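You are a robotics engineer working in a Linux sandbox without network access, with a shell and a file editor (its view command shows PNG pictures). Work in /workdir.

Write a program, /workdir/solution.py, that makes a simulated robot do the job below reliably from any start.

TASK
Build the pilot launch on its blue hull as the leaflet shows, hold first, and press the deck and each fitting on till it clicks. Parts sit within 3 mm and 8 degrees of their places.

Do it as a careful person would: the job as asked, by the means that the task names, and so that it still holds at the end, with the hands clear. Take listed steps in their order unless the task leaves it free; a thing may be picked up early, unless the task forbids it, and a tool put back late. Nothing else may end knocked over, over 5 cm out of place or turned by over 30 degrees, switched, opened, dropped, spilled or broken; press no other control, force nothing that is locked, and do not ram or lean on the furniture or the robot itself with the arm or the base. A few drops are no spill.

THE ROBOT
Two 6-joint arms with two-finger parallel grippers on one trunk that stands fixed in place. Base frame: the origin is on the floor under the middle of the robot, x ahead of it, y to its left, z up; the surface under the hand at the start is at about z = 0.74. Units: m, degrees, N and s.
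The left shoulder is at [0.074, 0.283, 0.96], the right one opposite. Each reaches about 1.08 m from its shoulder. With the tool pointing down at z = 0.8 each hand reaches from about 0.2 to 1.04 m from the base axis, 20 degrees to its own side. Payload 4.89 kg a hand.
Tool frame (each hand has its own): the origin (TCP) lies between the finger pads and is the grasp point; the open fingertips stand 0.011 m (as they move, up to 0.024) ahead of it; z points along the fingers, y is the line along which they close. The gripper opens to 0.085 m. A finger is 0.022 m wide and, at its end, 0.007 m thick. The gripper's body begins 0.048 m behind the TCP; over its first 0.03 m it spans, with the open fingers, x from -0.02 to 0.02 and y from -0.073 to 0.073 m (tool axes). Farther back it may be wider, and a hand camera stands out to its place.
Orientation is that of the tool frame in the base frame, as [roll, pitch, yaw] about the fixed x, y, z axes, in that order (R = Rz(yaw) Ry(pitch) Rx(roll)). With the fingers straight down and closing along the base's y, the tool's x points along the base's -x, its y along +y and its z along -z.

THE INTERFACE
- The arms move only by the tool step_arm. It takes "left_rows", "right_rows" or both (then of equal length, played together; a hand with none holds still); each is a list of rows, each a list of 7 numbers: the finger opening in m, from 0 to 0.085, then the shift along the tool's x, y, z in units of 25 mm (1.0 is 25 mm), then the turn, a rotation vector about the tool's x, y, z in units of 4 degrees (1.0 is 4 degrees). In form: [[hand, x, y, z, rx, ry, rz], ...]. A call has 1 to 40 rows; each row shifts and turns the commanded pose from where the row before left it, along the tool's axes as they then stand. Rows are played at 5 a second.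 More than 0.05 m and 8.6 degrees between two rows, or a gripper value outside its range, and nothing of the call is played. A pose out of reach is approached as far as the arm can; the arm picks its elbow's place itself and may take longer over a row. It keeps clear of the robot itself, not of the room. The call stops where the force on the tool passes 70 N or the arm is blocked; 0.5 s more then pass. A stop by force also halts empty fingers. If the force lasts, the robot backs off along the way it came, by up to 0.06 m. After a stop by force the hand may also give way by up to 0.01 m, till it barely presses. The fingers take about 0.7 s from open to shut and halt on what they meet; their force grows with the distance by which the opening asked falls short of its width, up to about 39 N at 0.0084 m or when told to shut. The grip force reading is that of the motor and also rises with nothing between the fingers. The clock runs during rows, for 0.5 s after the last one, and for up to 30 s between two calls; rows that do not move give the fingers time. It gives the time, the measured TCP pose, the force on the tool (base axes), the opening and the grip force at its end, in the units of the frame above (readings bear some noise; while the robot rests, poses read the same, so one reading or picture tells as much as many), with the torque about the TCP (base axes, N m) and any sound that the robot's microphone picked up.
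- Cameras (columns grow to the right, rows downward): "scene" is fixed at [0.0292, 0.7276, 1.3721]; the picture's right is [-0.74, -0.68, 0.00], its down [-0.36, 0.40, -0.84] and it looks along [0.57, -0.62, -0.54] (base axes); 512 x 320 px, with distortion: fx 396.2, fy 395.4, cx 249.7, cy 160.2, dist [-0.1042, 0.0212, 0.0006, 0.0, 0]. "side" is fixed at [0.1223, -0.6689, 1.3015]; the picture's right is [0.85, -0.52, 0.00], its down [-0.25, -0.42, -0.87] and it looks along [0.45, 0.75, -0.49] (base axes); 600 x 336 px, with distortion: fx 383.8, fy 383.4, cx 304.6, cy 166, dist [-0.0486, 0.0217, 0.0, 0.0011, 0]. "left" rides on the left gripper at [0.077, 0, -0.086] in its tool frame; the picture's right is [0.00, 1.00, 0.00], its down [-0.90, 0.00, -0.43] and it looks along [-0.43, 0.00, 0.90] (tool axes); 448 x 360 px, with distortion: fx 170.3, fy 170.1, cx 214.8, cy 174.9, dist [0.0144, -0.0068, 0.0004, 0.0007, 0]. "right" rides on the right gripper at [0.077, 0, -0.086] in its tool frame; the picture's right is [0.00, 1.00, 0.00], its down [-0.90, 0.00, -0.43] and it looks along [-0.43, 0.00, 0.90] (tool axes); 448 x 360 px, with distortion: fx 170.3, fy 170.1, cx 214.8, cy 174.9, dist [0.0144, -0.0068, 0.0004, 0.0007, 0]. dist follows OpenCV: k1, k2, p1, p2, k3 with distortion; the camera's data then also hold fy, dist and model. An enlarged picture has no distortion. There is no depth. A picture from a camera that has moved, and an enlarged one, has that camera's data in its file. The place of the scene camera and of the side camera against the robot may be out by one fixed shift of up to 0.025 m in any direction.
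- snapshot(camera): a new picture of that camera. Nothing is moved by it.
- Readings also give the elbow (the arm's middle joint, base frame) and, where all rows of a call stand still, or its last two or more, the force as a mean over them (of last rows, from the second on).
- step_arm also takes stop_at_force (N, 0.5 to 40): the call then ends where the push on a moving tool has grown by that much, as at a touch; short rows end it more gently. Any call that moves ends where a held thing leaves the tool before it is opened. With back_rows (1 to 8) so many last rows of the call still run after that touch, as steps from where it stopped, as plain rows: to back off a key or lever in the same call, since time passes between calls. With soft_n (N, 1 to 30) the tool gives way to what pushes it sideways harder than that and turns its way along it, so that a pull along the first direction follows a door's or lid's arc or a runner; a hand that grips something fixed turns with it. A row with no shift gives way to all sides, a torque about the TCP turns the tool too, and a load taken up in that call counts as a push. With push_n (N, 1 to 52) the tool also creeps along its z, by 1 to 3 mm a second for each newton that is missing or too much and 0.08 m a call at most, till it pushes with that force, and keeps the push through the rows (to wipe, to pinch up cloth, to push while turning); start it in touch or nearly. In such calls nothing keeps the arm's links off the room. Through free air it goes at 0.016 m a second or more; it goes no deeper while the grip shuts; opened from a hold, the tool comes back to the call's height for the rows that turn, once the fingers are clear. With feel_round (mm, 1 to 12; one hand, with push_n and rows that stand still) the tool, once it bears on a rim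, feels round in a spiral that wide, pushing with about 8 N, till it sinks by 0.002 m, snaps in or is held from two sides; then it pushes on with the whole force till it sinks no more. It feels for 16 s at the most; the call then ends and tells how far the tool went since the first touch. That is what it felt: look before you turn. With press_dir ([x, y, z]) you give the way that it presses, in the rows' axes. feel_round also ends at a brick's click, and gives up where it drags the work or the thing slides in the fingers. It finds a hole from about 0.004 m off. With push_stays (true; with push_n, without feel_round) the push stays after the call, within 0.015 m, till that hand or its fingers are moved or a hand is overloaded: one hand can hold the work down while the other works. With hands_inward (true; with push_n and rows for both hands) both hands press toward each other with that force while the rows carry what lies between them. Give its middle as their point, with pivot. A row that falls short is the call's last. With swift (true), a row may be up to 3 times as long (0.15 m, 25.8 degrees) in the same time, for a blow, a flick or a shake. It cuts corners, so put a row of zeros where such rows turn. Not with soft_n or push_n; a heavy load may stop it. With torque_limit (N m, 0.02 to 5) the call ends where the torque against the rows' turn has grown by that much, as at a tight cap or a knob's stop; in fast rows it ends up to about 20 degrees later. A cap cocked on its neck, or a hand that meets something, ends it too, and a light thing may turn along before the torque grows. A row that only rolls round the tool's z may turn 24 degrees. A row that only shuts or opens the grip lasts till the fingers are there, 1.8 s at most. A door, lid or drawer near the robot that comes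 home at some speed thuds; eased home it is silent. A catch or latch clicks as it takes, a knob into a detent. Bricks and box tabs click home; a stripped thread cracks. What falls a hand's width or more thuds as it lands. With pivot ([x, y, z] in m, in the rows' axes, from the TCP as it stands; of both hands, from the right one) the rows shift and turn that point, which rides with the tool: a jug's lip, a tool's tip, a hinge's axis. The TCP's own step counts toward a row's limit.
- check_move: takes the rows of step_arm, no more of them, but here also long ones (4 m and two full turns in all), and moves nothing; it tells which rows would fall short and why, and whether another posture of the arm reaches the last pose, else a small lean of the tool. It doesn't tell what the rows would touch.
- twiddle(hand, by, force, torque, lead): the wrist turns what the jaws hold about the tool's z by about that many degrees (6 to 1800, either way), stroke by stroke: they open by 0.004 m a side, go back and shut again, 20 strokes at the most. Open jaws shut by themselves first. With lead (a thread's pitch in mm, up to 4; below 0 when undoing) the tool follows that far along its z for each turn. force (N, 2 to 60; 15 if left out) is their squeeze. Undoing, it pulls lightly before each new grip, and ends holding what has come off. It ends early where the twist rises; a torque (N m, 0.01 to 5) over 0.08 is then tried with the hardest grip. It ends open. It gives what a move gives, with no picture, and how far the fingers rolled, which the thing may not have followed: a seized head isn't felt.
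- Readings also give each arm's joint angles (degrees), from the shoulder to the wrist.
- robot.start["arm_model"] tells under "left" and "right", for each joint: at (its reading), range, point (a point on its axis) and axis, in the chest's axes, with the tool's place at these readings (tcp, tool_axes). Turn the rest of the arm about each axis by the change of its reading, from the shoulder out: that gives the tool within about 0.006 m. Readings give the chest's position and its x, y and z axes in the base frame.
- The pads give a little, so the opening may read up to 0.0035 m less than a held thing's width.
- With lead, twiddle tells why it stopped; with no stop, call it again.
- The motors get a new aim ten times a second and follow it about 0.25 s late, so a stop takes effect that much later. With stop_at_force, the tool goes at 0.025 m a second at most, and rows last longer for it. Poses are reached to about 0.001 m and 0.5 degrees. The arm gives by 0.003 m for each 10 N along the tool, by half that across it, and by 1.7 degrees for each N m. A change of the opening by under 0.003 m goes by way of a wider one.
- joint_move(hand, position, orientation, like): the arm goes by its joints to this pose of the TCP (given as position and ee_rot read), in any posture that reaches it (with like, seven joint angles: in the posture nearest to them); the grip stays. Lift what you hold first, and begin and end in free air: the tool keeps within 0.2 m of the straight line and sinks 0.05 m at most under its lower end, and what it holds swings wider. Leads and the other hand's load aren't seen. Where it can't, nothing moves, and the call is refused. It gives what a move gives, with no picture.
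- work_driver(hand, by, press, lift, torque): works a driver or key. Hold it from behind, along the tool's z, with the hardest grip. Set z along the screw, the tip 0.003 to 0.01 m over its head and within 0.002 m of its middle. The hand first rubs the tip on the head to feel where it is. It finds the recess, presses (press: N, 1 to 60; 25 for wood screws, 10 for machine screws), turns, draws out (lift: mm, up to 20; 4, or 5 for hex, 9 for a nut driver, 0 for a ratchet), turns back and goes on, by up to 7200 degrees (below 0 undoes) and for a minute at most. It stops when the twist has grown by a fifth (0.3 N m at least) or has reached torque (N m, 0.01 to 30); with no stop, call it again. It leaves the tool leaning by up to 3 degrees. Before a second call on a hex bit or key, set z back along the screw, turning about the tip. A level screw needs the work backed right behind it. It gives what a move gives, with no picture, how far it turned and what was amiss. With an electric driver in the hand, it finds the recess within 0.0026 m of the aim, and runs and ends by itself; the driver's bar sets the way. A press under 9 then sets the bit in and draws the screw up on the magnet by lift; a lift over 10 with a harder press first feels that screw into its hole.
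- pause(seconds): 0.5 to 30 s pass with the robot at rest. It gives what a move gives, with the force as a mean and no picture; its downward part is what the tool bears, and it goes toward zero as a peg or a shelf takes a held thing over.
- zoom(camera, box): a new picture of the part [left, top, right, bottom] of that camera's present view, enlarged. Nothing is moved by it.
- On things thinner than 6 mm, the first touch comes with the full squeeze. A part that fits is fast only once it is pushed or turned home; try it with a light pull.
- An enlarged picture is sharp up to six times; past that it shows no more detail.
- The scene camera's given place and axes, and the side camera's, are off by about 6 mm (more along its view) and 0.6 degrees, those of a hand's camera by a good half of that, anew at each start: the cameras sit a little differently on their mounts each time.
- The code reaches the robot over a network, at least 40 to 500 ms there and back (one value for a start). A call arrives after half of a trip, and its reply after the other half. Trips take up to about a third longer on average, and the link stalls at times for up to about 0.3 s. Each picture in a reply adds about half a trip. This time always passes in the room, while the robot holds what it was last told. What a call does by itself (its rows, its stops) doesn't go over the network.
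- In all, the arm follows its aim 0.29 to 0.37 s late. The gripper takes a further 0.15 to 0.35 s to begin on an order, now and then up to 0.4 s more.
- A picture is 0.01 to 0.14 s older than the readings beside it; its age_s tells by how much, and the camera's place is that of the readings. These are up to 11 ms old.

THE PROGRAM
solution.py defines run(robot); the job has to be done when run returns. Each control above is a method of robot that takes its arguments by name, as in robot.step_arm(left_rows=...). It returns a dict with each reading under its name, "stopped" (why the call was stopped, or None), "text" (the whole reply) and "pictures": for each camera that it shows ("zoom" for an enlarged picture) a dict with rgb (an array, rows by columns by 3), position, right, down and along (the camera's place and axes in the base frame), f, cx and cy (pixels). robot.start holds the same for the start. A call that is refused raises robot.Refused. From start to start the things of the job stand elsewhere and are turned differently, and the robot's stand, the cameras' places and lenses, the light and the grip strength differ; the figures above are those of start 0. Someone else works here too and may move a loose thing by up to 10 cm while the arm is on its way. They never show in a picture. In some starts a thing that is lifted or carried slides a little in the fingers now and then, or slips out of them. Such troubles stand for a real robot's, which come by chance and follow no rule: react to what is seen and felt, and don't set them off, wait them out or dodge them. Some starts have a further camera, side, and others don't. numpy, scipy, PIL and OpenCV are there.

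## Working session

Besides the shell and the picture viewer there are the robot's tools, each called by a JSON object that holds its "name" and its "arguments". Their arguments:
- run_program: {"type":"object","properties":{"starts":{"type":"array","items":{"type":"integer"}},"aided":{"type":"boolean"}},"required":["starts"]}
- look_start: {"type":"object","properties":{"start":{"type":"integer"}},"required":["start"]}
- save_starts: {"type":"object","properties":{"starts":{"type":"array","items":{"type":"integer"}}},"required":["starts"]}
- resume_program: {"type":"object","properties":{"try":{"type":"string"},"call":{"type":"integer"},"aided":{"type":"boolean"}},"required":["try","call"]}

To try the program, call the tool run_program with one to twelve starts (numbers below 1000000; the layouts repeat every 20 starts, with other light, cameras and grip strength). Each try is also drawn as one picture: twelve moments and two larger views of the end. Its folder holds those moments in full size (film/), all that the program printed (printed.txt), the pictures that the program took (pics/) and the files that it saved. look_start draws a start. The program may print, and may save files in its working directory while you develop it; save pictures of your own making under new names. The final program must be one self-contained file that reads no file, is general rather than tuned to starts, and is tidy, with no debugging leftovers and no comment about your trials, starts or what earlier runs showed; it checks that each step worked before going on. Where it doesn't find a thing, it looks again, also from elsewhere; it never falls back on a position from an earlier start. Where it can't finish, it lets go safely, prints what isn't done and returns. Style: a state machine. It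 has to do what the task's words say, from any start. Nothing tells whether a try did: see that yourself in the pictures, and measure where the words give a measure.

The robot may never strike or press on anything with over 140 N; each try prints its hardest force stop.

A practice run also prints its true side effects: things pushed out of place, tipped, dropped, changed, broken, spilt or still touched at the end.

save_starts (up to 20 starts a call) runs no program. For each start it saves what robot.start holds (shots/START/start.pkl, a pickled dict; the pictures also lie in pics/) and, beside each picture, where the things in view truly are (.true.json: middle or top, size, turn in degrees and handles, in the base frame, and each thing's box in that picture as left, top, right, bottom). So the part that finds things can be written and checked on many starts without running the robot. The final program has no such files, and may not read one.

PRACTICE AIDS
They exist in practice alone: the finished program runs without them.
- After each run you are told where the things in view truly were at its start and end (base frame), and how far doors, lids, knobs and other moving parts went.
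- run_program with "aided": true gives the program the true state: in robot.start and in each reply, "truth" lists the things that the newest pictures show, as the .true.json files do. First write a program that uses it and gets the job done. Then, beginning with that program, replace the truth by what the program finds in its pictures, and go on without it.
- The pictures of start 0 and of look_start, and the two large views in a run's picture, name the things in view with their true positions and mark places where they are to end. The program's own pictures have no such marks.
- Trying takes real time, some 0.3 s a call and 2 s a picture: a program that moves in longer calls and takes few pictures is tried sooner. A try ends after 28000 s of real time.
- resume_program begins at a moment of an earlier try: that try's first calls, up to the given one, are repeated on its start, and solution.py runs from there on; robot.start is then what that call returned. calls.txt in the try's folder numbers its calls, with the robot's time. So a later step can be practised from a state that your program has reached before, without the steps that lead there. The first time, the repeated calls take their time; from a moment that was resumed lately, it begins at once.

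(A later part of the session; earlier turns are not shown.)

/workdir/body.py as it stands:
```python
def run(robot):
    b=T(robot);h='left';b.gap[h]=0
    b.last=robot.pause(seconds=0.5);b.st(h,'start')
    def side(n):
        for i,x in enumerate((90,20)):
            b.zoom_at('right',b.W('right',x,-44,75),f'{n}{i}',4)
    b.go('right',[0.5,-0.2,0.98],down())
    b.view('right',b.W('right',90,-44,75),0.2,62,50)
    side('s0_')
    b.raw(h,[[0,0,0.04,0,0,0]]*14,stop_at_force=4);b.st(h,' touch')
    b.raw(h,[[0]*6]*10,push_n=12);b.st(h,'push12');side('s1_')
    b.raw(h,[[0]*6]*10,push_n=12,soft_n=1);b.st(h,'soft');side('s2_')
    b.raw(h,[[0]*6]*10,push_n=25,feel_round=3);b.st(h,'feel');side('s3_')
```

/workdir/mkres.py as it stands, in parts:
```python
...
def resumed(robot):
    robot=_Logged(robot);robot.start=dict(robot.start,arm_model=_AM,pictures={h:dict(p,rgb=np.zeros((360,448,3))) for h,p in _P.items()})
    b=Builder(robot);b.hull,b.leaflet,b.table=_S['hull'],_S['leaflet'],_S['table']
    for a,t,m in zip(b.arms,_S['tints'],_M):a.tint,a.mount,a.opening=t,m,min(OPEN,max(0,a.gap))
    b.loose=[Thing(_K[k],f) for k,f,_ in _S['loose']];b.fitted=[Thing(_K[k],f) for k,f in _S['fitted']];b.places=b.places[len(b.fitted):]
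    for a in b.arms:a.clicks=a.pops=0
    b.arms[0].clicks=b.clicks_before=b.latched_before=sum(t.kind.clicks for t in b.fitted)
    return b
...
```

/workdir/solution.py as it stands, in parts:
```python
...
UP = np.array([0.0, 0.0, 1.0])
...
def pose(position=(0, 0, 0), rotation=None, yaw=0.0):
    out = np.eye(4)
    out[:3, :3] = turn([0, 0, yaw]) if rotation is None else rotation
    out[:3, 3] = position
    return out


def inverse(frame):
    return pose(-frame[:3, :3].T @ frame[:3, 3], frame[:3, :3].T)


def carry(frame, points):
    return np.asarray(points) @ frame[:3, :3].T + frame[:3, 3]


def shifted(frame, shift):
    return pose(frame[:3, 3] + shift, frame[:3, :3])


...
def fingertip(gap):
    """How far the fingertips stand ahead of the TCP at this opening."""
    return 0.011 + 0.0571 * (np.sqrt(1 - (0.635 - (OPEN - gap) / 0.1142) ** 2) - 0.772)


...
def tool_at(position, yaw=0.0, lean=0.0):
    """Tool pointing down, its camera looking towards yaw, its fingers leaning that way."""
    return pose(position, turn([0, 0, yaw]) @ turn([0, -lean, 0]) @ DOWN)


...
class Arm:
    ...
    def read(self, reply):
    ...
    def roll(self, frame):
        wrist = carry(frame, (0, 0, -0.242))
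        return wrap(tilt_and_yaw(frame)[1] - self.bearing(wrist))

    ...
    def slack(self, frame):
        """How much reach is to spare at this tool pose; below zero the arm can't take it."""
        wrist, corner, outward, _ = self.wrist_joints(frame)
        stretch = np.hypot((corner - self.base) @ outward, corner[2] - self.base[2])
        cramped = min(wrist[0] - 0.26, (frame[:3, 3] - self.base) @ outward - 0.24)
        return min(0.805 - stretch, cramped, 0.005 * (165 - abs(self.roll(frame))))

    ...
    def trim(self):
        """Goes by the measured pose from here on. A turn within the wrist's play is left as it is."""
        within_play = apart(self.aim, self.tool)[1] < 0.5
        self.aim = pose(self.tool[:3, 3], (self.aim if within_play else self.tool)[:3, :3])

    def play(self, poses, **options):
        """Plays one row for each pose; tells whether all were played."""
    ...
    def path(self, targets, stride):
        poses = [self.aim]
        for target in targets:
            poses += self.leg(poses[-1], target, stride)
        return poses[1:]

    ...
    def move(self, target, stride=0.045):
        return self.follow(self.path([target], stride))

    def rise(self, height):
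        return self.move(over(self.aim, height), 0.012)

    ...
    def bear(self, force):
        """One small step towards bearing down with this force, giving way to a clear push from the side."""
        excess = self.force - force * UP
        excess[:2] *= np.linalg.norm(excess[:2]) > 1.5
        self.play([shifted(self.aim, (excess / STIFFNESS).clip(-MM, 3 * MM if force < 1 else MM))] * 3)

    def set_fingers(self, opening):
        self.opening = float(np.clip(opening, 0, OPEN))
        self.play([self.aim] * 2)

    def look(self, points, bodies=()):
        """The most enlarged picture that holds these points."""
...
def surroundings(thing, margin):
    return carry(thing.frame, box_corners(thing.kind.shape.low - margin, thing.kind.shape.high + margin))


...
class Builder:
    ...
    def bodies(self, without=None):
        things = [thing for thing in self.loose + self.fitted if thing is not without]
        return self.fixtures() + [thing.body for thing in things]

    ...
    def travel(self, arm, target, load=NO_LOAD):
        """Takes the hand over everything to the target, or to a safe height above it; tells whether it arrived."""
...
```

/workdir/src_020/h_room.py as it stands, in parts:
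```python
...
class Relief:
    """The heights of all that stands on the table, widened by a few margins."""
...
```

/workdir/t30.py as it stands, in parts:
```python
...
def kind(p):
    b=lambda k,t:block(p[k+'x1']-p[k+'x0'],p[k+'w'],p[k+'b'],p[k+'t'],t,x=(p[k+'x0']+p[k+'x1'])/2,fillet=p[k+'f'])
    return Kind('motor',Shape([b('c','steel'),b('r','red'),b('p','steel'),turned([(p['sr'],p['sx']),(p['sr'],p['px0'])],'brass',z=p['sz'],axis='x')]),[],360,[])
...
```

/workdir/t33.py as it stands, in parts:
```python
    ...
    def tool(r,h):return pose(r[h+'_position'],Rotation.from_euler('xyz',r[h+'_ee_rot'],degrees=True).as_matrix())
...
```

```bash
cd /workdir && cat src/e_arm.py src/k_plan.py
```

```text
# ---------------------------------------------------------------- the arms

OPEN = 0.085
DOWN = np.diag([-1.0, 1.0, -1.0])
STIFFNESS = np.array([6700.0, 6700.0, 2300.0])


def fingertip(gap):
    """How far the fingertips stand ahead of the TCP at this opening."""
    return 0.011 + 0.0571 * (np.sqrt(1 - (0.635 - (OPEN - gap) / 0.1142) ** 2) - 0.772)


@lru_cache(maxsize=None)
def gripper_shape(gap_mm):
    tip, half = fingertip(gap_mm * MM) / MM, gap_mm / 2
    limbs = [[(tip, 11, half, half + 7), (tip - 38, 11, half, half + 7.5)],
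             [(tip - 6, 6, half + 5, half + 12), (tip - 12, 7.5, half + 5, half + 13.5),
              (tip - 38, 7.5, half, half + 17)],
             [(tip - 37, 14, half, half + 18), (tip - 45, 14, half - 2, half + 31), (-78, 14, 5, 62 + half / 4)],
             [(tip - 37, 14, half, half + 14), (tip - 45, 20, half - 2, half + 16), (-78, 20, 5, 30)]]
    fingers = [Solid([(i * x, side * y, z) for z, x, *across in limb for i in (-1, 1) for y in across], "any")
               for limb in limbs for side in (-1, 1)]
    return Shape([*fingers, block(40, 76, -105, -48, "any"), block(80, 140, -300, -78, "any"),
                  block(154, 40, -125, -82, "any", x=23)], spacing=20)


def gripper(gap):
    return gripper_shape(round(gap / MM))


def tool_at(position, yaw=0.0, lean=0.0):
    """Tool pointing down, its camera looking towards yaw, its fingers leaning that way."""
    return pose(position, turn([0, 0, yaw]) @ turn([0, -lean, 0]) @ DOWN)


def over(tool, height):
    """The tool pose raised by this height in the plane of its pads."""
    closing = tool[:3, 1]
    return shifted(tool, height * unit(UP - closing * closing[2]))


def tilt_and_yaw(frame):
    axis = np.cross(-UP, frame[:3, 2])
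    tilt = unit(axis) * np.degrees(np.arccos(np.clip(-frame[2, 2], -1, 1)))
    return tilt, yaw_of(turn(-tilt) @ frame[:3, :3] @ DOWN)


class Arm:
    """One arm with its hand and camera. It keeps the commanded pose, the last readings and a tally of clicks."""

    def __init__(self, robot, hand):
        self.robot, self.hand = robot, hand
        self.side = 1 if hand == "left" else -1
        self.base = np.add(robot.start["chest position"], robot.start["arm_model"][hand]["point"][0])
        self.rest = tool_at(self.base + (0.40, 0.20 * self.side, 0.12))
        lens = robot.start["pictures"][hand]
        self.focal, self.centre = lens["f"], np.array([lens["cx"], lens["cy"]])
        self.size = np.array(lens["rgb"].shape[1::-1])
        self.mount, self.tint = np.eye(4), None
        self.clicks = self.pops = 0
        self.read(robot.start)
        self.aim, self.opening = self.tool, OPEN

    def read(self, reply):
        hand = self.hand
        axes = Rotation.from_euler("xyz", reply[f"{hand}_ee_rot"], degrees=True).as_matrix()
        self.tool = pose(reply[f"{hand}_position"], axes)
        self.gap = reply[f"{hand}_finger_gap"]
        self.force = np.array(reply.get(f"{hand}_mean force") or reply[f"{hand}_contact_force"])
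        self.stopped = reply.get("stopped")
        self.listen(reply)

    def listen(self, reply):
        sounds = str(reply.get("heard"))
        self.clicks += sounds.count("snap")
        self.pops += sounds.count("pop")

    def bearing(self, wrist):
        """Direction of the arm's plane when the wrist is at this point."""
        x, y = wrist[:2] - self.base[:2]
        return np.degrees(np.arctan2(y, x) + self.side * np.arcsin(0.134 / max(np.hypot(x, y), 0.2)))

    def roll(self, frame):
        wrist = carry(frame, (0, 0, -0.242))
        return wrap(tilt_and_yaw(frame)[1] - self.bearing(wrist))

    def wrist_joints(self, frame):
        """The wrist's two corners at this tool pose, and the level axes along and across the arm's plane."""
        wrist = carry(frame, (0, 0, -0.242))
        outward, sideways, _ = turn([0, 0, self.bearing(wrist)]).T
        return wrist, wrist - 0.1 * unit(np.cross(frame[:3, 2], sideways)), outward, sideways

    def forearm(self, frame):
        """Points under the wrist and the near half of the forearm at this tool pose."""
        wrist, corner, outward, sideways = self.wrist_joints(frame)
        end = corner + 0.134 * self.side * sideways
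        joints = [wrist, corner, end, end - 0.3 * outward]
        line = np.vstack([np.linspace(a, b, 8) for a, b in zip(joints, joints[1:])])
        return np.vstack([line + 0.055 * (way - UP) for way in (outward, -outward, sideways, -sideways)])

    def slack(self, frame):
        """How much reach is to spare at this tool pose; below zero the arm can't take it."""
        wrist, corner, outward, _ = self.wrist_joints(frame)
        stretch = np.hypot((corner - self.base) @ outward, corner[2] - self.base[2])
        cramped = min(wrist[0] - 0.26, (frame[:3, 3] - self.base) @ outward - 0.24)
        return min(0.805 - stretch, cramped, 0.005 * (165 - abs(self.roll(frame))))

    def leg(self, start, end, stride):
        """Poses along a straight line; the wrist rolls the way that keeps it off its stops."""
        (tilt_a, _), (tilt_b, _) = tilt_and_yaw(start), tilt_and_yaw(end)
        roll_a, roll_b = self.roll(start), self.roll(end)

        def between(share):
            position = start[:3, 3] + share * (end[:3, 3] - start[:3, 3])
            tilt = turn(tilt_a + share * (tilt_b - tilt_a))
            yaw = roll_a + share * (roll_b - roll_a) + self.bearing(position + 0.242 * tilt[:, 2])
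            return pose(position, tilt @ turn([0, 0, yaw]) @ DOWN)

        count = max(1, int(np.ceil(apart(start, end)[0] / stride)))
        while True:
            poses = [between(share) for share in np.linspace(0, 1, count + 1)]
            if all(apart(a, b)[1] < 8.2 for a, b in zip(poses, poses[1:])):
                return poses[1:]
            count += 1

    def rows(self, start, poses):
        steps = [inverse(a) @ b for a, b in zip([start, *poses], poses)]
        return [[float(v) for v in (self.opening, *step[:3, 3] / 0.025, *turn_of(step[:3, :3]) / 4)]
                for step in steps]

    def trim(self):
        """Goes by the measured pose from here on. A turn within the wrist's play is left as it is."""
        within_play = apart(self.aim, self.tool)[1] < 0.5
        self.aim = pose(self.tool[:3, 3], (self.aim if within_play else self.tool)[:3, :3])

    def play(self, poses, **options):
        """Plays one row for each pose; tells whether all were played."""
        for first in range(0, len(poses), 40):
            part = poses[first:first + 40]
            self.read(self.robot.step_arm(**{f"{self.hand}_rows": self.rows(self.aim, part)}, **options))
            self.aim = part[-1]
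            if self.stopped:
                self.trim()
                return False
        return True

    def path(self, targets, stride):
        poses = [self.aim]
        for target in targets:
            poses += self.leg(poses[-1], target, stride)
        return poses[1:]

    def follow(self, poses):
        """Goes along these poses through free air and comes to rest; tells whether it arrived."""
        arrived = self.play(poses + poses[-1:] * 2)
        distance, angle = apart(self.tool, self.aim)
        self.trim()
        return arrived and distance < 0.012 and angle < 4

    def move(self, target, stride=0.045):
        return self.follow(self.path([target], stride))

    def rise(self, height):
        return self.move(over(self.aim, height), 0.012)

    def lower(self, target, heights, stride, force):
        """Comes down through these heights over the target; tells whether it got there without meeting this force."""
        self.trim()
        poses = self.path([over(target, height) for height in heights], stride)
        return self.play(poses + poses[-1:], stop_at_force=force)

    def bear(self, force):
        """One small step towards bearing down with this force, giving way to a clear push from the side."""
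        excess = self.force - force * UP
        excess[:2] *= np.linalg.norm(excess[:2]) > 1.5
        self.play([shifted(self.aim, (excess / STIFFNESS).clip(-MM, 3 * MM if force < 1 else MM))] * 3)

    def set_fingers(self, opening):
        self.opening = float(np.clip(opening, 0, OPEN))
        self.play([self.aim] * 2)

    def look(self, points, bodies=()):
        """The most enlarged picture that holds these points."""
        local = carry(inverse(self.tool @ CAMERA @ self.mount), points)
        pixels = self.centre + self.focal * local[:, :2] / np.maximum(local[:, 2:], 0.02)
        low, high = pixels.min(0).clip(0, self.size), pixels.max(0).clip(0, self.size)
        extent = self.size * np.clip(((high - low) / self.size).max(), 1 / 6, 1)
        corner = ((low + high - extent) / 2).clip(0, self.size - extent)
        reply = self.robot.zoom(camera=self.hand, box=[int(round(v)) for v in (*corner, *(corner + extent))])
        self.listen(reply)
        return View(reply["pictures"]["zoom"], self.tool, self.mount, [(gripper(self.gap), self.tool), *bodies])


# ---------------------------------------------------------------- choosing arm and grip

PICK_PLAY, TIGHT_PLAY, RELEASE_PLAY = 0.010, 0.004, 0.007
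STEEPEST_LEAN = -65


@dataclass(eq=False)
class Plan:
    """Which arm takes a thing, the tool's pose in the thing's frame and the width there, and where the thing goes."""
    arm: Arm
    thing: Thing
    hold: np.ndarray
    width: float
    goal: np.ndarray
    cost: float
    to_seat: bool
    play: float = PICK_PLAY


def hold_of(grip, yaw, lean):
    """Tool pose in a part's frame, with the lowest corner of the fingertips at the grip's lower limit."""
    middle = (grip.low + grip.high) / 2
    beyond = (middle - grip.low - 11 * abs(np.sin(np.radians(lean)))) / np.cos(np.radians(lean))
    return tool_at((grip.x * MM, 0, middle * MM), yaw, lean) @ pose((0, 0, beyond * MM - fingertip(grip.width * MM)))


def hold_once_shut(hold, tool, frame):
    """The hold on a part that stood at this pose as the fingers shut; their pads centre and square it."""
    shift = carry(frame, hold[:3, 3]) - tool[:3, 3]
    shift -= tool[:3, 1] * (shift @ tool[:3, 1])
    return inverse(shifted(tool @ inverse(hold), shift)) @ tool


def alike(kind):
    """The turns about its own upright after which a part looks the same."""
    return [pose(yaw=yaw) for yaw in range(0, 360, kind.period or 15)]


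def lookout(tool):
    """The pose from which the camera checks a place before the fingers go down to it."""
    return shifted(tool @ pose((0, 0, -0.05)), 0.025 * UP)


def awkwardness(arm, tool, gap, relief, grazing=np.inf):
    """What speaks against this tool pose: little reach, little room, a wrist far round; infinite if it can't be."""
    slack = min(arm.slack(tool), arm.slack(lookout(tool)))
    if slack < 0.006:
        return np.inf
    points = np.vstack([carry(tool, hand_cloud(round(gap / MM))), arm.forearm(tool)])
    room = (np.inf, grazing, 4, 2, 0.7, 0)[np.sum(relief.headroom(points) > 0.7 * MM)]
    across = max(0, -arm.side * tool[1, 3])
    return room + 80 * max(0, 0.04 - slack) + (arm.roll(tool) / 150) ** 2 + 3 * across


def pick_cost(arm, thing, hold, width, relief, play=PICK_PLAY):
    """What speaks against taking the thing so, also a hidden view of it, another way to go, or failures like it."""
    tool = thing.frame @ hold
    cost = awkwardness(arm, tool, width + play, relief, grazing=10 if play == TIGHT_PLAY else np.inf)
    if cost < np.inf:
        for weight, spot in ((3, lookout(tool)), (1.5, tool)):
            sight = np.linspace((*tool[:2, 3], thing.bottom + 0.008), carry(spot, CAMERA[:3, 3]), 40)
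            cost += weight * np.sum(relief.headroom(sight)[[1, 3]] < 0)
        distance, angle = apart(arm.tool, lookout(tool))
        cost += 0.5 * (distance > 0.03 or angle > 10)
        cost += sum(4 * (apart(tool, failed)[0] < 0.005 and abs(tool[:3, 1] @ failed[:3, 1]) > 0.95)
                    for failed in thing.failed_picks)
    return cost


def lean_cost(lean):
    return (lean / 16) ** 2 + abs(lean) / 12


def plan_fitting(arms, thing, seat, relief):
    """The least awkward way for one arm to take an upright thing and put it on its seat, or None."""
    kind, best = thing.kind, Plan(*[None] * 5, cost=np.inf, to_seat=True)
    ways = [(lean_cost(lean) + 1.5 * (number > 0), hold_of(grip, yaw, lean), grip.width * MM)
            for lean in (0, 10, -10, 20, -20) for number, grip in enumerate(kind.grips)
            for yaw in (grip.angle, grip.angle + 180)[:1 + (kind.period == 360)]]
    for (cost, hold, width), arm in product(ways, arms):
        if cost >= best.cost:
            continue
        picking, spin = min(((pick_cost(arm, thing, spin @ hold, width, relief), spin) for spin in alike(kind)),
                            key=by_cost)
        if cost + picking >= best.cost:
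            continue
        placing, goal = min(((awkwardness(arm, seat @ other @ hold, width + RELEASE_PLAY, relief), seat @ other)
                             for other in alike(kind)), key=by_cost)
        if cost + picking + placing < best.cost:
            best = Plan(arm, thing, spin @ hold, width, goal @ inverse(spin), cost + picking + placing, True)
    return best if best.arm else None


def plan_pressing(arms, thing, relief):
    """The arm, tool pose and opening with which fingertips best press on a part at its seat, or None."""
    for x, gap, height in np.multiply(thing.kind.ledges or [(0, 0, thing.kind.shape.high[2] / MM)], MM):
        options = []
        for arm, yaw in product(arms, range(0, 360, 180 if gap else 45)):
            tool = thing.frame @ tool_at((x, 0, height + fingertip(gap)), yaw)
            distance, angle = apart(arm.tool, tool)
            options.append((awkwardness(arm, over(tool, 0.004), gap, relief) + 8 * distance + angle / 180, arm, tool))
        cost, arm, tool = min(options, key=by_cost)
        if cost < np.inf:
            return arm, tool, gap
    return None


# ---------------------------------------------------------------- standing a part up on a free spot

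@lru_cache(maxsize=None)
def square_lines(kind):
    """The directions that are square to a part's faces or to its round side."""
    lines = np.vstack([sign * spin[:3, :3].T for spin in alike(kind) for sign in (-1, 1)])
    return np.unique(lines.round(9) + 0.0, axis=0)


def hold_at(thing, tips):
    """The hold and width with the fingertips' middle at this pose, centred on the thing; None if it isn't sure."""
    x, y, z = carry(inverse(tips) @ thing.frame, cloud(thing.kind.shape)).T
    between, well_within = (y[(abs(x) < 0.010) & (-0.03 < z) & (z < depth)] for depth in (0, -0.004))
    if len(well_within) < 20 or z[abs(x) < 0.022].min() < -0.055:
        return None
    width = np.ptp(between)
    if not 0.005 < width < min(OPEN - PICK_PLAY, np.ptp(well_within) + MM):
        return None
    return inverse(thing.frame) @ tips @ pose((0, between.min() + width / 2, -fingertip(width))), width


def loose_holds(thing):
    """Ways to take a thing however it lies: what speaks against each, the hold and the width."""
    shape, grip = thing.kind.shape, thing.kind.grips[0]
    centre = carry(thing.frame, np.array([grip.x, 0, (grip.low + grip.high) / 2]) * MM)
    centre[2] += max(0, thing.middle[2] - centre[2]) * (thing.frame[2, 2] < -0.7)
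    for closing in square_lines(thing.kind) @ thing.frame[:3, :3].T:
        if abs(closing[2]) > 0.55:
            continue
        down = unit(closing * closing[2] - UP)
        plumb = np.column_stack([np.cross(closing, down), closing, down])
        for offset, lean, most in product((0, 7, -7, 14, -14), (-40, -25, -18, -10, 0, 10, 18, 25, 40), (8, 3, -2)):
            anchor, axes = centre + offset * MM * plumb[:, 0], plumb @ turn([0, -lean, 0])
            within = np.abs(carry(inverse(thing.frame), anchor) - shape.middle) < (shape.high - shape.low) / 2 - 2 * MM
            corner = 0.011 * abs(axes[2, 0]) + (grip.width * MM / 2 + 0.012) * abs(closing[2])
            depth = min(most * MM, (anchor[2] - corner - thing.bottom - 2 * MM) / -axes[2, 2])
            taken = within.all() and depth > -3 * MM and hold_at(thing, pose(anchor + depth * axes[:, 2], axes))
            if taken:
                yield lean_cost(lean) / 2 + abs(offset) / 5 + 8 * abs(closing[2]) + 200 * (0.008 - depth), *taken


def ways_down(kind, hold, width):
    """Poses over the origin in which a held part can be let go, each with what speaks against it."""
    for up in square_lines(kind):
        x, y, z = up @ hold[:3, :3]
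        lean = np.degrees(np.arctan2(-x, -z))
        if abs(y) > 0.05 or not STEEPEST_LEAN - 16 < lean < 45:
            continue
        tool = tool_at((0, 0, 0), 0, max(lean, STEEPEST_LEAN))
        frame = tool @ inverse(hold)
        points = carry(frame, kind.shape.corners)
        floor = points[:, 2].min()
        fall = max(0, floor + 1.5 * MM - carry(tool, hand_cloud(round((width + RELEASE_PLAY) / MM)))[:, 2].min())
        if fall < 0.004:
            turns_left = 1 - up[2] + (np.ptp(kind.shape.corners @ np.cross(up, UP)) > OPEN - PICK_PLAY)
            cost = 20 * turns_left + abs(lean) / 40 + max(0, STEEPEST_LEAN - lean) / 4 + 500 * fall
            yield cost, shifted(frame, (*-points.mean(0)[:2], fall - floor))


def free_spots(shape, relief, table, near):
    """Some places within the known stretch of table, the roomiest and nearest first."""
    planes = ConvexHull(table).equations
    low, high = table.min(0), table.max(0)
    spots = np.mgrid[low[0]:high[0]:0.015, low[1]:high[1]:0.015, TABLE:TABLE + 1].reshape(3, -1).T
    spots = spots[(spots[:, :2] @ planes[:, :2].T + planes[:, 2]).max(1) < -0.015]
    room = ndimage.distance_transform_edt(relief.layers[2] < TABLE + MM)[relief.cells(spots)] * Relief.CELL
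    cost = np.linalg.norm(spots[:, :2] - near, axis=1) - 8 * np.minimum(room, shape.radius + 0.05)
    chosen = []
    while len(chosen) < 12:
        chosen.append(spots[cost.argmin()])
        cost[np.linalg.norm(spots - chosen[-1], axis=1) < 0.04] = np.inf
    return chosen


def best_stand(arm, shape, hold, width, frame, relief, spots):
    """The least awkward goal on one of the spots for a part that is let go in this pose: its cost, and the goal."""
    best = np.inf, None
    for number, spot in enumerate(spots):
        if number / 3 < best[0]:
            for goal in (pose(spot, yaw=yaw) @ frame for yaw in range(0, 360, 30)):
                cost = number / 3 + awkwardness(arm, goal @ hold, width + RELEASE_PLAY, relief)
                if cost < best[0] and relief.headroom(carry(goal, cloud(shape)))[-1] > -MM:
                    best = cost, goal
    return best


def plan_relay(arms, thing, relief, spots):
    """The least awkward way to put a thing on a free spot, as nearly upright as one move allows; or None."""
    best = Plan(*[None] * 5, cost=np.inf, to_seat=False)
    ways = sorted(((cost + turning + tightness, hold, width, play, frame) for cost, hold, width in loose_holds(thing)
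                   for turning, frame in ways_down(thing.kind, hold, width)
                   for tightness, play in ((0, PICK_PLAY), (6, TIGHT_PLAY))), key=by_cost)
    for (cost, hold, width, play, frame), arm in product(ways, arms):
        picking = pick_cost(arm, thing, hold, width, relief, play) if cost + 1 < best.cost else np.inf
        if cost + picking + 1 < best.cost:
            placing, goal = best_stand(arm, thing.kind.shape, hold, width, frame, relief, spots)
            if cost + picking + placing < best.cost:
                best = Plan(arm, thing, hold, width, goal, cost + picking + placing, False, play)
    return best if best.arm else None


def plan_dragging(arms, thing, relief, choice):
    """For a hemmed-in thing: the arm, the pose of its shut fingertips on it, and a shift towards more room; or None.

    The choice is among the three best shifts.
    """
    points, shifts = carry(thing.frame, cloud(thing.kind.shape)), []
    for shift in (turn([0, 0, yaw]) @ (0.016, 0, 0) for yaw in range(0, 360, 30)):
        blocked = np.mean([relief.under(points + share * shift) > points[:, 2] + MM for share in (0.3, 0.6, 1)])
        crowded = (relief.layers[-1][relief.cells(points + shift)] - thing.bottom).clip(0, 0.03).mean()
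        falls = relief.under(points + shift).max() < thing.bottom - 0.01
        shifts.append((100 * blocked + 200 * crowded + 10 * falls, shift))
    _, shift = sorted(shifts, key=by_cost)[choice % 3]
    top, options = points[points[:, 2] > points[:, 2].max() - 1.5 * MM], []
    for arm, yaw, lean, offset in product(arms, range(0, 360, 30), (0, 15, -15), 0.005 * lattice(1, 1, 0)):
        place = np.append(top.mean(0)[:2], top[:, 2].max() + 0.011 * np.sin(np.radians(abs(lean)))) + offset
        tool = tool_at(place, yaw, lean) @ pose((0, 0, -fingertip(0)))
        cost = max(awkwardness(arm, shifted(tool, MM * UP + step), 0, relief, grazing=10) for step in (0, shift))
        options.append((cost + lean_cost(lean) + 300 * np.linalg.norm(offset), arm, tool))
    cost, arm, tool = min(options, key=by_cost)
    return (arm, tool, shift) if cost < np.inf else None
```

```bash
cd /workdir && cat mkres.py dev/exp.py dev/log.py; ls runs | tail -30
```

```text
# mkres.py run call body.py : builds solution.py for a resumed try, with Builder state as at that call
import sys,glob,pickle,numpy as np
from lib import stream
d='runs/'+sys.argv[1];n=int(sys.argv[2])
S=[s for s in stream(d+'/states.pkl') if s['n']<=n][-1]
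st=pickle.load(open(d+'/log.pkl','rb'))[2];cal=pickle.load(open(d+'/cal.pkl','rb'))
def py(x):
    if isinstance(x,np.ndarray):return 'np.array(%r)'%x.tolist()
    if isinstance(x,(list,tuple)):return '['+','.join(py(v) for v in x)+']'
    if isinstance(x,dict):return '{'+','.join('%r:%s'%(k,py(v)) for k,v in x.items())+'}'
    return repr(x.item() if isinstance(x,np.generic) else x)
pics={h:{k:st['pictures'][h][k] for k in('f','cx','cy')} for h in('left','right')}
src=''.join(open(f).read() for f in sorted(glob.glob('src/*.py')))+open('dev/log.py').read()
src+='''
_S=%s
_AM=%s
_P=%s
_M=%s
_K={k.name:k for k in KIT}
def resumed(robot):
    robot=_Logged(robot);robot.start=dict(robot.start,arm_model=_AM,pictures={h:dict(p,rgb=np.zeros((360,448,3))) for h,p in _P.items()})
    b=Builder(robot);b.hull,b.leaflet,b.table=_S['hull'],_S['leaflet'],_S['table']
    for a,t,m in zip(b.arms,_S['tints'],_M):a.tint,a.mount,a.opening=t,m,min(OPEN,max(0,a.gap))
    b.loose=[Thing(_K[k],f) for k,f,_ in _S['loose']];b.fitted=[Thing(_K[k],f) for k,f in _S['fitted']];b.places=b.places[len(b.fitted):]
    for a in b.arms:a.clicks=a.pops=0
    b.arms[0].clicks=b.clicks_before=b.latched_before=sum(t.kind.clicks for t in b.fitted)
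    return b
'''%(py(S),py(st['arm_model']),py(pics),py(cal[1]))+open(sys.argv[3]).read()
open('solution.py','w').write(src)
def run(robot):
    b=resumed(robot);arm=b.arms[1]
    T={x.kind.name:x for x in b.fitted};t=T['roof']
    def say(s):print(s,arm.force.round(1),'gap %.1f'%(arm.gap*1e3),arm.clicks,arm.pops,(carry(inverse(b.hull),arm.tool[:3,3])*1e3).round(1))
    arm.rise(0.03)
    g=t.kind.grips[0];w=g.width*MM
    pick=min((t.frame@hold_of(g,y,0) for y in(0,180)),key=lambda p:abs(arm.roll(p)))
    arm.opening=w+0.008;b.travel(arm,pick);b.come_near(arm,pick);arm.lower(pick,[0],0.001,3);say('at')
    arm.set_fingers(0);say('gripped');arm.trim()
    arm.play(arm.path([shifted(arm.aim,0.012*UP)],0.002));say('lifted')
    arm.look(surroundings(T['wheelhouse'],0.02))
    arm.play([arm.aim]*5)
    arm.lower(pick,[0.004],0.0005,1.5);say('lowered')
    arm.set_fingers(w+0.008);arm.trim();arm.rise(0.03);say('released')
    for k in range(3):print(b.press(t,PRESSES[:5]));say('pressed')


import pickle as _pickle, traceback as _tb, time as _time
_T=[0.0]
_ev=open('events.txt','w')
def _say(*a):
    _ev.write(' '.join(str(x) for x in a)+'\n');_ev.flush()
def _r(v,n=1):return '['+' '.join('%.*f'%(n,x) for x in v)+']'
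def _th(t):return '%s %s up%s like %.2f'%(t.kind.name,_r(t.middle,3),_r(t.frame[2,:3],2),t.likeness)
class _Logged:
    def __init__(s,robot):
        s._r=robot;s.start=robot.start;s.Refused=robot.Refused;s.n=0
        s._f=open('log.pkl','wb');_pickle.dump(('start',{},dict(robot.start)),s._f)
    def __getattr__(s,name):
        def call(**kw):
            s.n+=1
            try:r=getattr(s._r,name)(**kw)
            except s._r.Refused as e:
                _pickle.dump((name,kw,('refused',str(e))),s._f);s._f.flush();print('REFUSED',name,e);raise
            d=dict(r)
            if name not in('zoom','snapshot'):d.pop('pictures',None)
            _pickle.dump((name,kw,d),s._f);s._f.flush();_T[0]=r.get('time_s',_T[0])
            if name=='step_arm':
                h='left' if 'left_rows' in kw else 'right';o={k:v for k,v in kw.items() if not k.endswith('rows') and k!='press_dir'}
                x=[l[:90] for l in r['text'].split('\n') if not l.startswith(('left_','right_','chest','time_s',h+' joints'))]
                _say('     #%d'%s.n,h[0],len(kw[h+'_rows']),o,_r(np.array(r[h+'_position'])*1e3),'F',_r(r.get(h+'_mean force') or r[h+'_contact_force']),'gap %.1f'%(r[h+'_finger_gap']*1e3),*x)
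            elif r.get('heard'):_say('     heard in picture:',r['heard'])
            return r
        return call
_fits=open('fits.pkl','wb');_B=[None,''];_depth=[0]
_look=Arm.look
def _look2(self,points,bodies=()):
    v=_look(self,points,bodies)
    v.rec=dict(n=self.robot.n,tool=v.tool,cam=v.frame,gap=self.gap,tint=self.tint,hand=self.hand,bodies=[(_NAME[id(s)],f) for s,f in bodies]);return v
Arm.look=_look2
_NAME={id(k.shape):k.name for k in KIT};_NAME[id(HULL)]='HULL';_NAME[id(LEAFLET)]='LEAFLET'
def _dump(name,views,thing,out):
    _pickle.dump(dict(state=_B[1],fn=name,kind=thing.kind.name,frame=thing.frame,out=out,views=[v.rec for v in views]),_fits);_fits.flush()
_rest=fit_resting
def fit_resting(view,thing,reach):
    m=_rest(view,thing,reach)
    if not _depth[0]:
        _say('     fit_resting',thing.kind.name,'d',_r((m.thing.middle-thing.middle)@view.tool[:3,:3]*1e3),'%.1f'%apart(thing.frame,m.thing.frame)[1],'met %.2f'%m.met)
        _dump('fit_resting',[view],thing,(m.thing.frame,m.met))
    return m
_pin=pinpoint
def pinpoint(view,tint,thing):
    _depth[0]+=1;out=_pin(view,tint,thing);_depth[0]-=1
    _dump('pinpoint',[view],thing,out if out is None else (out,1))
    _say('     pinpoint','GONE' if out is None else 'moved %.1f mm %.0f deg'%(apart(thing.frame,out)[0]*1e3,apart(thing.frame,out)[1]));return out
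_loc=locate
def locate(views,tint,guess,relief,least):
    t=_time.process_time();out=_loc(views,tint,guess,relief,least)
    _dump('locate',views,guess,out and (out.frame,1))
    _say('     locate',len(views),'NONE' if out is None else _th(out),'cpu %.0f'%(_time.process_time()-t));return out
_sl=slide_between
def slide_between(a,b,thing):
    out=_sl(a,b,thing);_dump('slide',[a,b],thing,out);_say('     slide %.1f agree %.2f'%(out[0]*1e3,out[1]));return out
_pp=plan_pressing
def plan_pressing(arms,thing,relief):
    out=_pp(arms,thing,relief);_say('     PRESS',thing.kind.name,'NOWAY' if out is None else _r(out[1][:3,3]*1e3));return out
_cal=calibrate
def calibrate(*a):
    out=_cal(*a);_say('     hull',_r(out[0][:3,3],4),'%.2f'%yaw_of(out[0]),'met %.2f'%out[2]);_pickle.dump(out,open('cal.pkl','wb'));return out
_lr=Builder.look_round
def _lr2(self,arm,middle):
    views=_lr(self,arm,middle)
    if _B[1]=='sweep':_dump('sweep',views,Thing(self.missing()[0],pose(middle)),None)
    return views
Builder.look_round=_lr2
_states=open('states.pkl','wb')
def _step(self,state):
    name=state.__name__;_B[:]=self,name;p=self.plan;t=''
    if name=='approach':
        T=p.thing.frame@p.hold;t='%s %s at %s like %.2f cost %.1f lean %.0f/%.0f width %.0f final %s'%(p.thing.kind.name,p.arm.hand,_r(p.thing.middle,3),p.thing.likeness,p.cost,np.linalg.norm(tilt_and_yaw(T)[0]),np.linalg.norm(tilt_and_yaw(p.goal@p.hold)[0]),p.width*1e3,p.to_seat)
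    if name in('insert','set_down'):t='goal '+_r((p.goal@p.hold)[:3,3]*1e3)
    if name=='examine':t=_th(self.lead)
    if name=='sweep':t=_r(self.lead,2)
    if name=='choose' and not self.fitted and not self.tries:_say('     found %d, least like %.2f'%(len(self.loose),min(x.likeness for x in self.loose)))
    _say('%.0fs #%d'%(_T[0],self.robot.n),name,t)
    _pickle.dump(dict(n=self.robot.n,state=name,hull=self.hull,leaflet=self.leaflet,table=self.table,tints=[a.tint for a in self.arms],loose=[(x.kind.name,x.frame,x.likeness) for x in self.loose],fitted=[(x.kind.name,x.frame) for x in self.fitted]),_states);_states.flush()
    if name=='withdraw' and self.hull is not None and not self.holding:_closing(self)
    return state()
def _closing(self):
    arm=self.arms[0];arm.opening=OPEN;ims=[]
    for off,yaw,lean in(((-0.22,0,0.30),0,20),((0,0.0,0.42),0,0)):
        self.travel(arm,stance(arm,self.hull[:3,3]+off,yaw,lean) if lean==0 else tool_at(self.hull[:3,3]+(-0.13,0,0.27),180,-15))
        ims.append(arm.look(carry(self.hull,box_corners((-.17,-.06,.05),(.2,.06,.17)))).rgb[:,:,::-1])
    cv2.imwrite('end.png',np.hstack(ims))
def _loop(self):
    state=self.find_hull
    while state:
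        try:state=_step(self,state)
        except self.robot.Refused as refusal:
            state=self.report if self.trouble else self.give_up(f"a call was refused ({refusal})")
Builder.run=_loop
_run=run
def run(robot):
    try:_run(_Logged(robot))
    except Exception:print(_tb.format_exc());_say(_tb.format_exc())
    print('sim %.0f s, cpu %.0f s'%(_T[0],_time.process_time()))
018_start27
018_start28
018_start29
018_start30
018_start31
018_start32
019_start13
019_start2
019_start5
019_start9
020_start13
020_start2
020_start5
020_start9
021_start33
021_start34
021_start35
021_start36
021_start37
021_start38
021_start39
021_start40
021_start41
021_start42
021_start43
021_start44
022_start33
023_start33
024_start33
025_start33
```

```bash
cd /workdir && cat src/h_room.py && cat > dev/exp.py <<'EOF'
def run(robot):
    b=resumed(robot);arm=b.arms[1]
    T={x.kind.name:x for x in b.fitted};t=T['wheelhouse']
    def say(s):print(s,arm.force.round(1),'gap %.1f'%(arm.gap*1e3),arm.clicks,arm.pops,(carry(inverse(b.hull),arm.tool[:3,3])*1e3).round(1))
    arm.rise(0.03)
    w=0.052
    relief=Relief(b.bodies())
    opts=[]
    for yaw in (90,-90):
        for lean in (80,-80):
            s=np.sign(yaw*lean)
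            pick=t.frame@tool_at((0,-0.013*s,0.013),yaw,lean)@pose((0,0,-fingertip(w)))
            for a in b.arms:
                print(a.hand,yaw,lean,'slack %.3f %.3f'%(a.slack(pick),a.slack(pick@pose((0,0,-0.06)))),'roll %.0f'%a.roll(pick))
                opts.append((-a.slack(pick@pose((0,0,-0.06)))+(a is not arm),pick))
    pick=min(opts,key=by_cost)[1]
    pre=pick@pose((0,0,-0.06))
    arm.opening=w+0.010
    print(b.travel(arm,shifted(pre,0.1*UP)));say('over')
    print(arm.move(pre,0.02));say('pre')
    arm.look(surroundings(t,0.02))
    print(arm.play(arm.path([pick],0.004)+[pick],stop_at_force=4));say('at')
    arm.trim();arm.play(arm.path([pick],0.004)+[pick]);say('at')
    arm.look(surroundings(t,0.02))
    arm.set_fingers(0);say('gripped')
    for force in np.linspace(1,8,16):
        arm.bear(force);say('bear %.1f'%force)
        if arm.clicks>sum(x.kind.clicks for x in b.fitted):break
    arm.bear(0.5);say('relaxed')
    arm.set_fingers(w+0.010);arm.trim();say('released')
    arm.move(pre,0.01);arm.rise(0.12);say('away')
EOF
python3 mkres.py 021_start33 683 dev/exp.py && python3 -c "import ast;ast.parse(open('solution.py').read())"
```

```text
# ---------------------------------------------------------------- room to move

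LEAFLET = Shape([Solid([(x, y, z) for x, z in ((-2, 0), (182, 265), (190, 265), (190, 0)) for y in (-222, 222)],
                       "any")], spacing=3)
NO_LOAD = np.zeros((0, 3))


def spot_leaflet(pictures, hull):
    """Pose of the leaflet from its lower edge on the table behind the hull, or None."""
    cell = 0.004
    xs, ys = hull[0, 3] + np.arange(0, 0.4, cell), hull[1, 3] + np.arange(-0.5, 0.5, cell)
    grid = np.stack([*np.meshgrid(xs, ys, indexing="ij"), np.full((len(xs), len(ys)), TABLE)], -1)
    covered, seen = np.zeros((2, len(xs), len(ys)), np.float32)
    for colours in pictures:
        pixels, bare = colours.view.project(grid).astype(np.float32), np.isinf(colours.depths).astype(np.float32)
        covered += cv2.remap((1 - 2 * colours.known) * bare, pixels, None, cv2.INTER_LINEAR)
        seen += cv2.remap(bare, pixels, None, cv2.INTER_LINEAR)
    covered /= np.maximum(seen, 1)
    patch = np.stack(np.meshgrid(np.arange(-26, 27) * cell, np.arange(-68, 69) * cell, indexing="ij"), -1)
    best, found = 0.3, None
    for yaw in range(-20, 21):
        x, y = np.moveaxis(patch @ turn([0, 0, yaw])[:2, :2], -1, 0)
        edge = (abs(x) < 0.016) * (abs(y) < 0.26) * np.where((x > 0) & (abs(y) < 0.22), 1, -1)
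        match = cv2.filter2D(covered, -1, (edge / abs(edge).sum()).astype(np.float32), borderType=cv2.BORDER_CONSTANT)
        i, j = np.unravel_index(match.argmax(), match.shape)
        if match[i, j] > best:
            best, found = match[i, j], pose(grid[i, j], yaw=yaw)
    return found


@lru_cache(maxsize=None)
def cloud(shape):
    return np.vstack([shape.skin, shape.edges[:, :3]])


@lru_cache(maxsize=100)
def hand_cloud(gap_mm):
    points = np.vstack([part for solid in gripper_shape(gap_mm).solids
                        for part in (solid.edge_samples(3 * MM)[:, :3], solid.skin_samples(6 * MM)[0])])
    return points[(points[:, 2] > -0.13) | (np.arange(len(points)) % 5 == 0)]


class Relief:
    """The heights of all that stands on the table, widened by a few margins."""
    CELL, CORNER, SIZE = 0.002, np.array([0.1, -0.9]), np.array([650, 900])
    MARGINS = (0, 1, 2, 4, 7)

    def __init__(self, bodies):
        points = np.vstack([NO_LOAD, *[carry(frame, cloud(shape)) for shape, frame in bodies]])
        heights = np.full(self.SIZE, TABLE, np.float32)
        np.maximum.at(heights, self.cells(points), points[:, 2])
        self.layers = [cv2.dilate(heights, cv2.getStructuringElement(cv2.MORPH_ELLIPSE, (2 * margin + 1,) * 2))
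                       for margin in self.MARGINS]

    def cells(self, points):
        return tuple(((points[:, :2] - self.CORNER) / self.CELL).astype(int).clip(0, self.SIZE - 1).T)

    def under(self, points):
        """The height of what stands at each of these places."""
        return self.layers[1][self.cells(points)]

    def headroom(self, points):
        """How far these points are above everything, for each of the margins."""
        cells = self.cells(points)
        return np.array([(points[:, 2] - layer[cells]).min() for layer in self.layers])

    def landings(self, view, pixel, height):
        """The places along this pixel's ray that lie so high over the table or over something on it."""
        floors = TABLE + np.linspace(0.2, 0, 101)
        places = view.on_level(pixel, floors[:, None] + height)
        touching = floors < self.under(places) + MM
        return [*places[1:-1][touching[1:-1] & ~touching[:-2]], places[-1]]

    def safe_height(self, arm, tool, load):
        """The least height of this tool pose at which the hand, its load and the forearm pass over everything."""
        hand = hand_cloud(round(max(arm.gap, arm.opening) / MM))
        points = np.vstack([carry(tool, hand), carry(tool, load), arm.forearm(tool)])
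        return tool[2, 3] - (points[:, 2] - self.layers[-1][self.cells(points)]).min() + 0.018

    def raised(self, arm, tool, load):
        return shifted(tool, UP * max(0, self.safe_height(arm, tool, load) - tool[2, 3]))

    def route(self, arm, target, load, stride):
        """Poses that rise, cross over everything as low as is safe and come down on the target; None if none do."""
        routes = []
        for pull in (0, 0.12, 0.24):
            crossing = [arm.aim, *arm.path([target], stride)]
            if pull:
                halfway = crossing[len(crossing) // 2]
                inward = unit((arm.rest[:3, 3] - halfway[:3, 3]) * (1, 1, 0))
                crossing = [arm.aim, *arm.path([shifted(halfway, pull * inward), target], stride)]
            need = np.array([max(self.safe_height(arm, tool, load), tool[2, 3]) for tool in crossing])
            rows_off = np.abs(np.subtract.outer(*[np.arange(len(need))] * 2))
            heights = (need - 0.02 * (rows_off - 1).clip(0)).max(1)
            crossing = [shifted(tool, UP * (height - tool[2, 3])) for tool, height in zip(crossing, heights)]
            if min(arm.slack(tool) for tool in crossing[1:]) > 0:
                routes.append((heights.max() + pull / 3, crossing))
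                if heights.max() < max(heights[0], heights[-1], TABLE + 0.2) + 0.03:
                    break
        if not routes:
            return None
        crossing = min(routes, key=lambda route: route[0])[1]
        return [*arm.leg(arm.aim, crossing[0], stride), *crossing, crossing[-1], *arm.leg(crossing[-1], target, stride)]
```

{"name": "resume_program", "arguments": {"try": "021_start33", "call": 683}}

```text
start 33: the program ran to its end; ended at 1467 s after 28 calls; force stops 0; side effects: pressed on kit bench with the arm or base; picture: runs/026_start33/film.png
truly, at the start (base frame, m): steering servo middle [0.532, 0.25, 0.753], turned 153.0 degrees; launch motor middle [0.709, 0.335, 0.75], turned 12.0 degrees; launch battery middle [0.655, 0.196, 0.75], turned 80.0 degrees; trim weight middle [0.891, 0.137, 0.748], turned -139.0 degrees; main deck middle [0.603, 0.008, 0.758], turned -76.0 degrees; deck bollard middle [0.652, 0.256, 0.75], turned 58.0 degrees; deck bollard middle [0.802, 0.178, 0.75], turned 80.0 degrees; deck bollard middle [0.71, 0.273, 0.75], turned 81.0 degrees; deck bollard middle [0.873, 0.013, 0.75], turned -93.0 degrees; towing post middle [0.628, -0.448, 0.753], turned 120.0 degrees; anchor winch middle [0.993, -0.388, 0.753], turned -122.0 degrees; launch cabin middle [0.704, -0.318, 0.756], turned 146.0 degrees; life raft middle [0.749, -0.432, 0.753], turned -128.0 degrees; mushroom vent middle [0.599, -0.305, 0.75], turned 51.0 degrees; smoke stack middle [0.979, -0.248, 0.757], turned -116.0 degrees; wheelhouse middle [0.851, -0.339, 0.756], turned -71.0 degrees
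truly, at the end (base frame, m): main deck middle [0.76, -0.055, 0.829], turned -90.0 degrees; deck bollard middle [0.794, 0.092, 0.82], turned -17.0 degrees; deck bollard middle [0.726, -0.18, 0.82], turned 6.0 degrees; deck bollard middle [0.724, 0.092, 0.82], turned 6.0 degrees; deck bollard middle [0.796, -0.18, 0.82], turned 177.0 degrees; towing post middle [0.759, 0.072, 0.823], turned -165.0 degrees; anchor winch middle [0.761, -0.207, 0.823], turned -89.0 degrees; launch cabin middle [0.76, -0.095, 0.838], turned -90.0 degrees; life raft middle [0.759, 0.029, 0.833], turned -90.0 degrees; mushroom vent middle [0.76, -0.064, 0.858], turned 130.0 degrees; smoke stack middle [0.76, -0.015, 0.857], turned -112.0 degrees; wheelhouse middle [0.76, -0.107, 0.865], turned -90.0 degrees; wheelhouse roof middle [0.76, -0.109, 0.884], turned -90.0 degrees; radar dome middle [0.76, -0.12, 0.895], turned 94.0 degrees; signal mast middle [0.76, -0.092, 0.914], turned 166.0 degrees; launch hull middle [0.76, -0.07, 0.788], turned -90.0 degrees
left 90 80 slack 0.144 0.169 roll 40
right 90 80 slack 0.228 0.169 roll -22
left 90 -80 slack -0.274 -0.327 roll 22
right 90 -80 slack -0.190 -0.247 roll -10
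left -90 80 slack -0.274 -0.327 roll -158
right -90 80 slack -0.190 -0.247 roll 170
left -90 -80 slack 0.123 0.140 roll -140
right -90 -80 slack 0.033 0.046 roll 158
True
over [-0.3 -0.1  0.2] gap 62.7 0 0 [ 53.6 -92.9 233.2]
True
pre [-0.1  0.1 -0.2] gap 62.7 0 0 [ 50.7 -91.9 132.6]
True
at [-0.8 -0.2 -0.1] gap 62.7 0 0 [ 53.9 -35.1 124.6]
at [ 0.2  0.3 -0.4] gap 62.7 0 0 [ 52.3 -33.1 125.6]
gripped [ 0.  -0.9  0.7] gap 56.0 0 2 [ 51.4 -33.2 126.7]
bear 1.0 [-0.6 -1.5  0.4] gap 56.0 0 2 [ 51.6 -33.  126.3]
bear 1.5 [-0.1 -1.   0. ] gap 56.0 0 2 [ 51.5 -33.  126.7]
bear 1.9 [ 0.2 -0.9  0.1] gap 56.0 0 2 [ 51.5 -33.1 126.7]
bear 2.4 [ 0.  -0.8  0. ] gap 56.0 0 2 [ 51.5 -33.1 126.7]
bear 2.9 [-0.6 -1.8  0.1] gap 56.0 1 2 [ 51.7 -32.1 127.6]
bear 3.3 [-0.9 -1.7 -0.2] gap 56.0 1 2 [ 51.6 -32.1 127.8]
bear 3.8 [-0.9 -1.5 -0.1] gap 56.0 1 2 [ 51.6 -32.1 128.1]
bear 4.3 [-1.1 -1.8  0. ] gap 56.0 1 2 [ 51.5 -32.1 128.6]
bear 4.7 [ 0.  -1.1 -0.8] gap 56.0 1 2 [ 51.5 -32.3 129.3]
bear 5.2 [ 0.3 -1.2 -0.5] gap 56.0 1 2 [ 51.5 -32.3 129.4]
bear 5.7 [-0.9 -1.1 -0.6] gap 56.0 1 2 [ 51.6 -32.1 129.8]
bear 6.1 [-0.2 -0.4 -0.6] gap 56.0 1 2 [ 51.5 -32.1 130.3]
bear 6.6 [-0.  -0.4 -0.6] gap 56.0 1 2 [ 51.7 -32.1 130.8]
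bear 7.1 [-0.2 -0.1 -0.4] gap 56.0 1 2 [ 51.9 -32.4 131.2]
bear 7.5 [-1.4 -0.1 -0.8] gap 56.0 1 2 [ 51.7 -31.9 131.8]
bear 8.0 [-1.3 -0.4 -0.5] gap 56.0 1 2 [ 51.6 -31.8 131.8]
relaxed [-0.9 -0.7 -0.4] gap 56.0 1 2 [ 51.6 -31.7 131.9]
released [-0.3 -0.2 -0.3] gap 61.9 1 2 [ 51.2 -31.4 132.8]
away [-0.1  0.1  0.2] gap 61.9 1 2 [ 52.3 -91.9 248.4]
```

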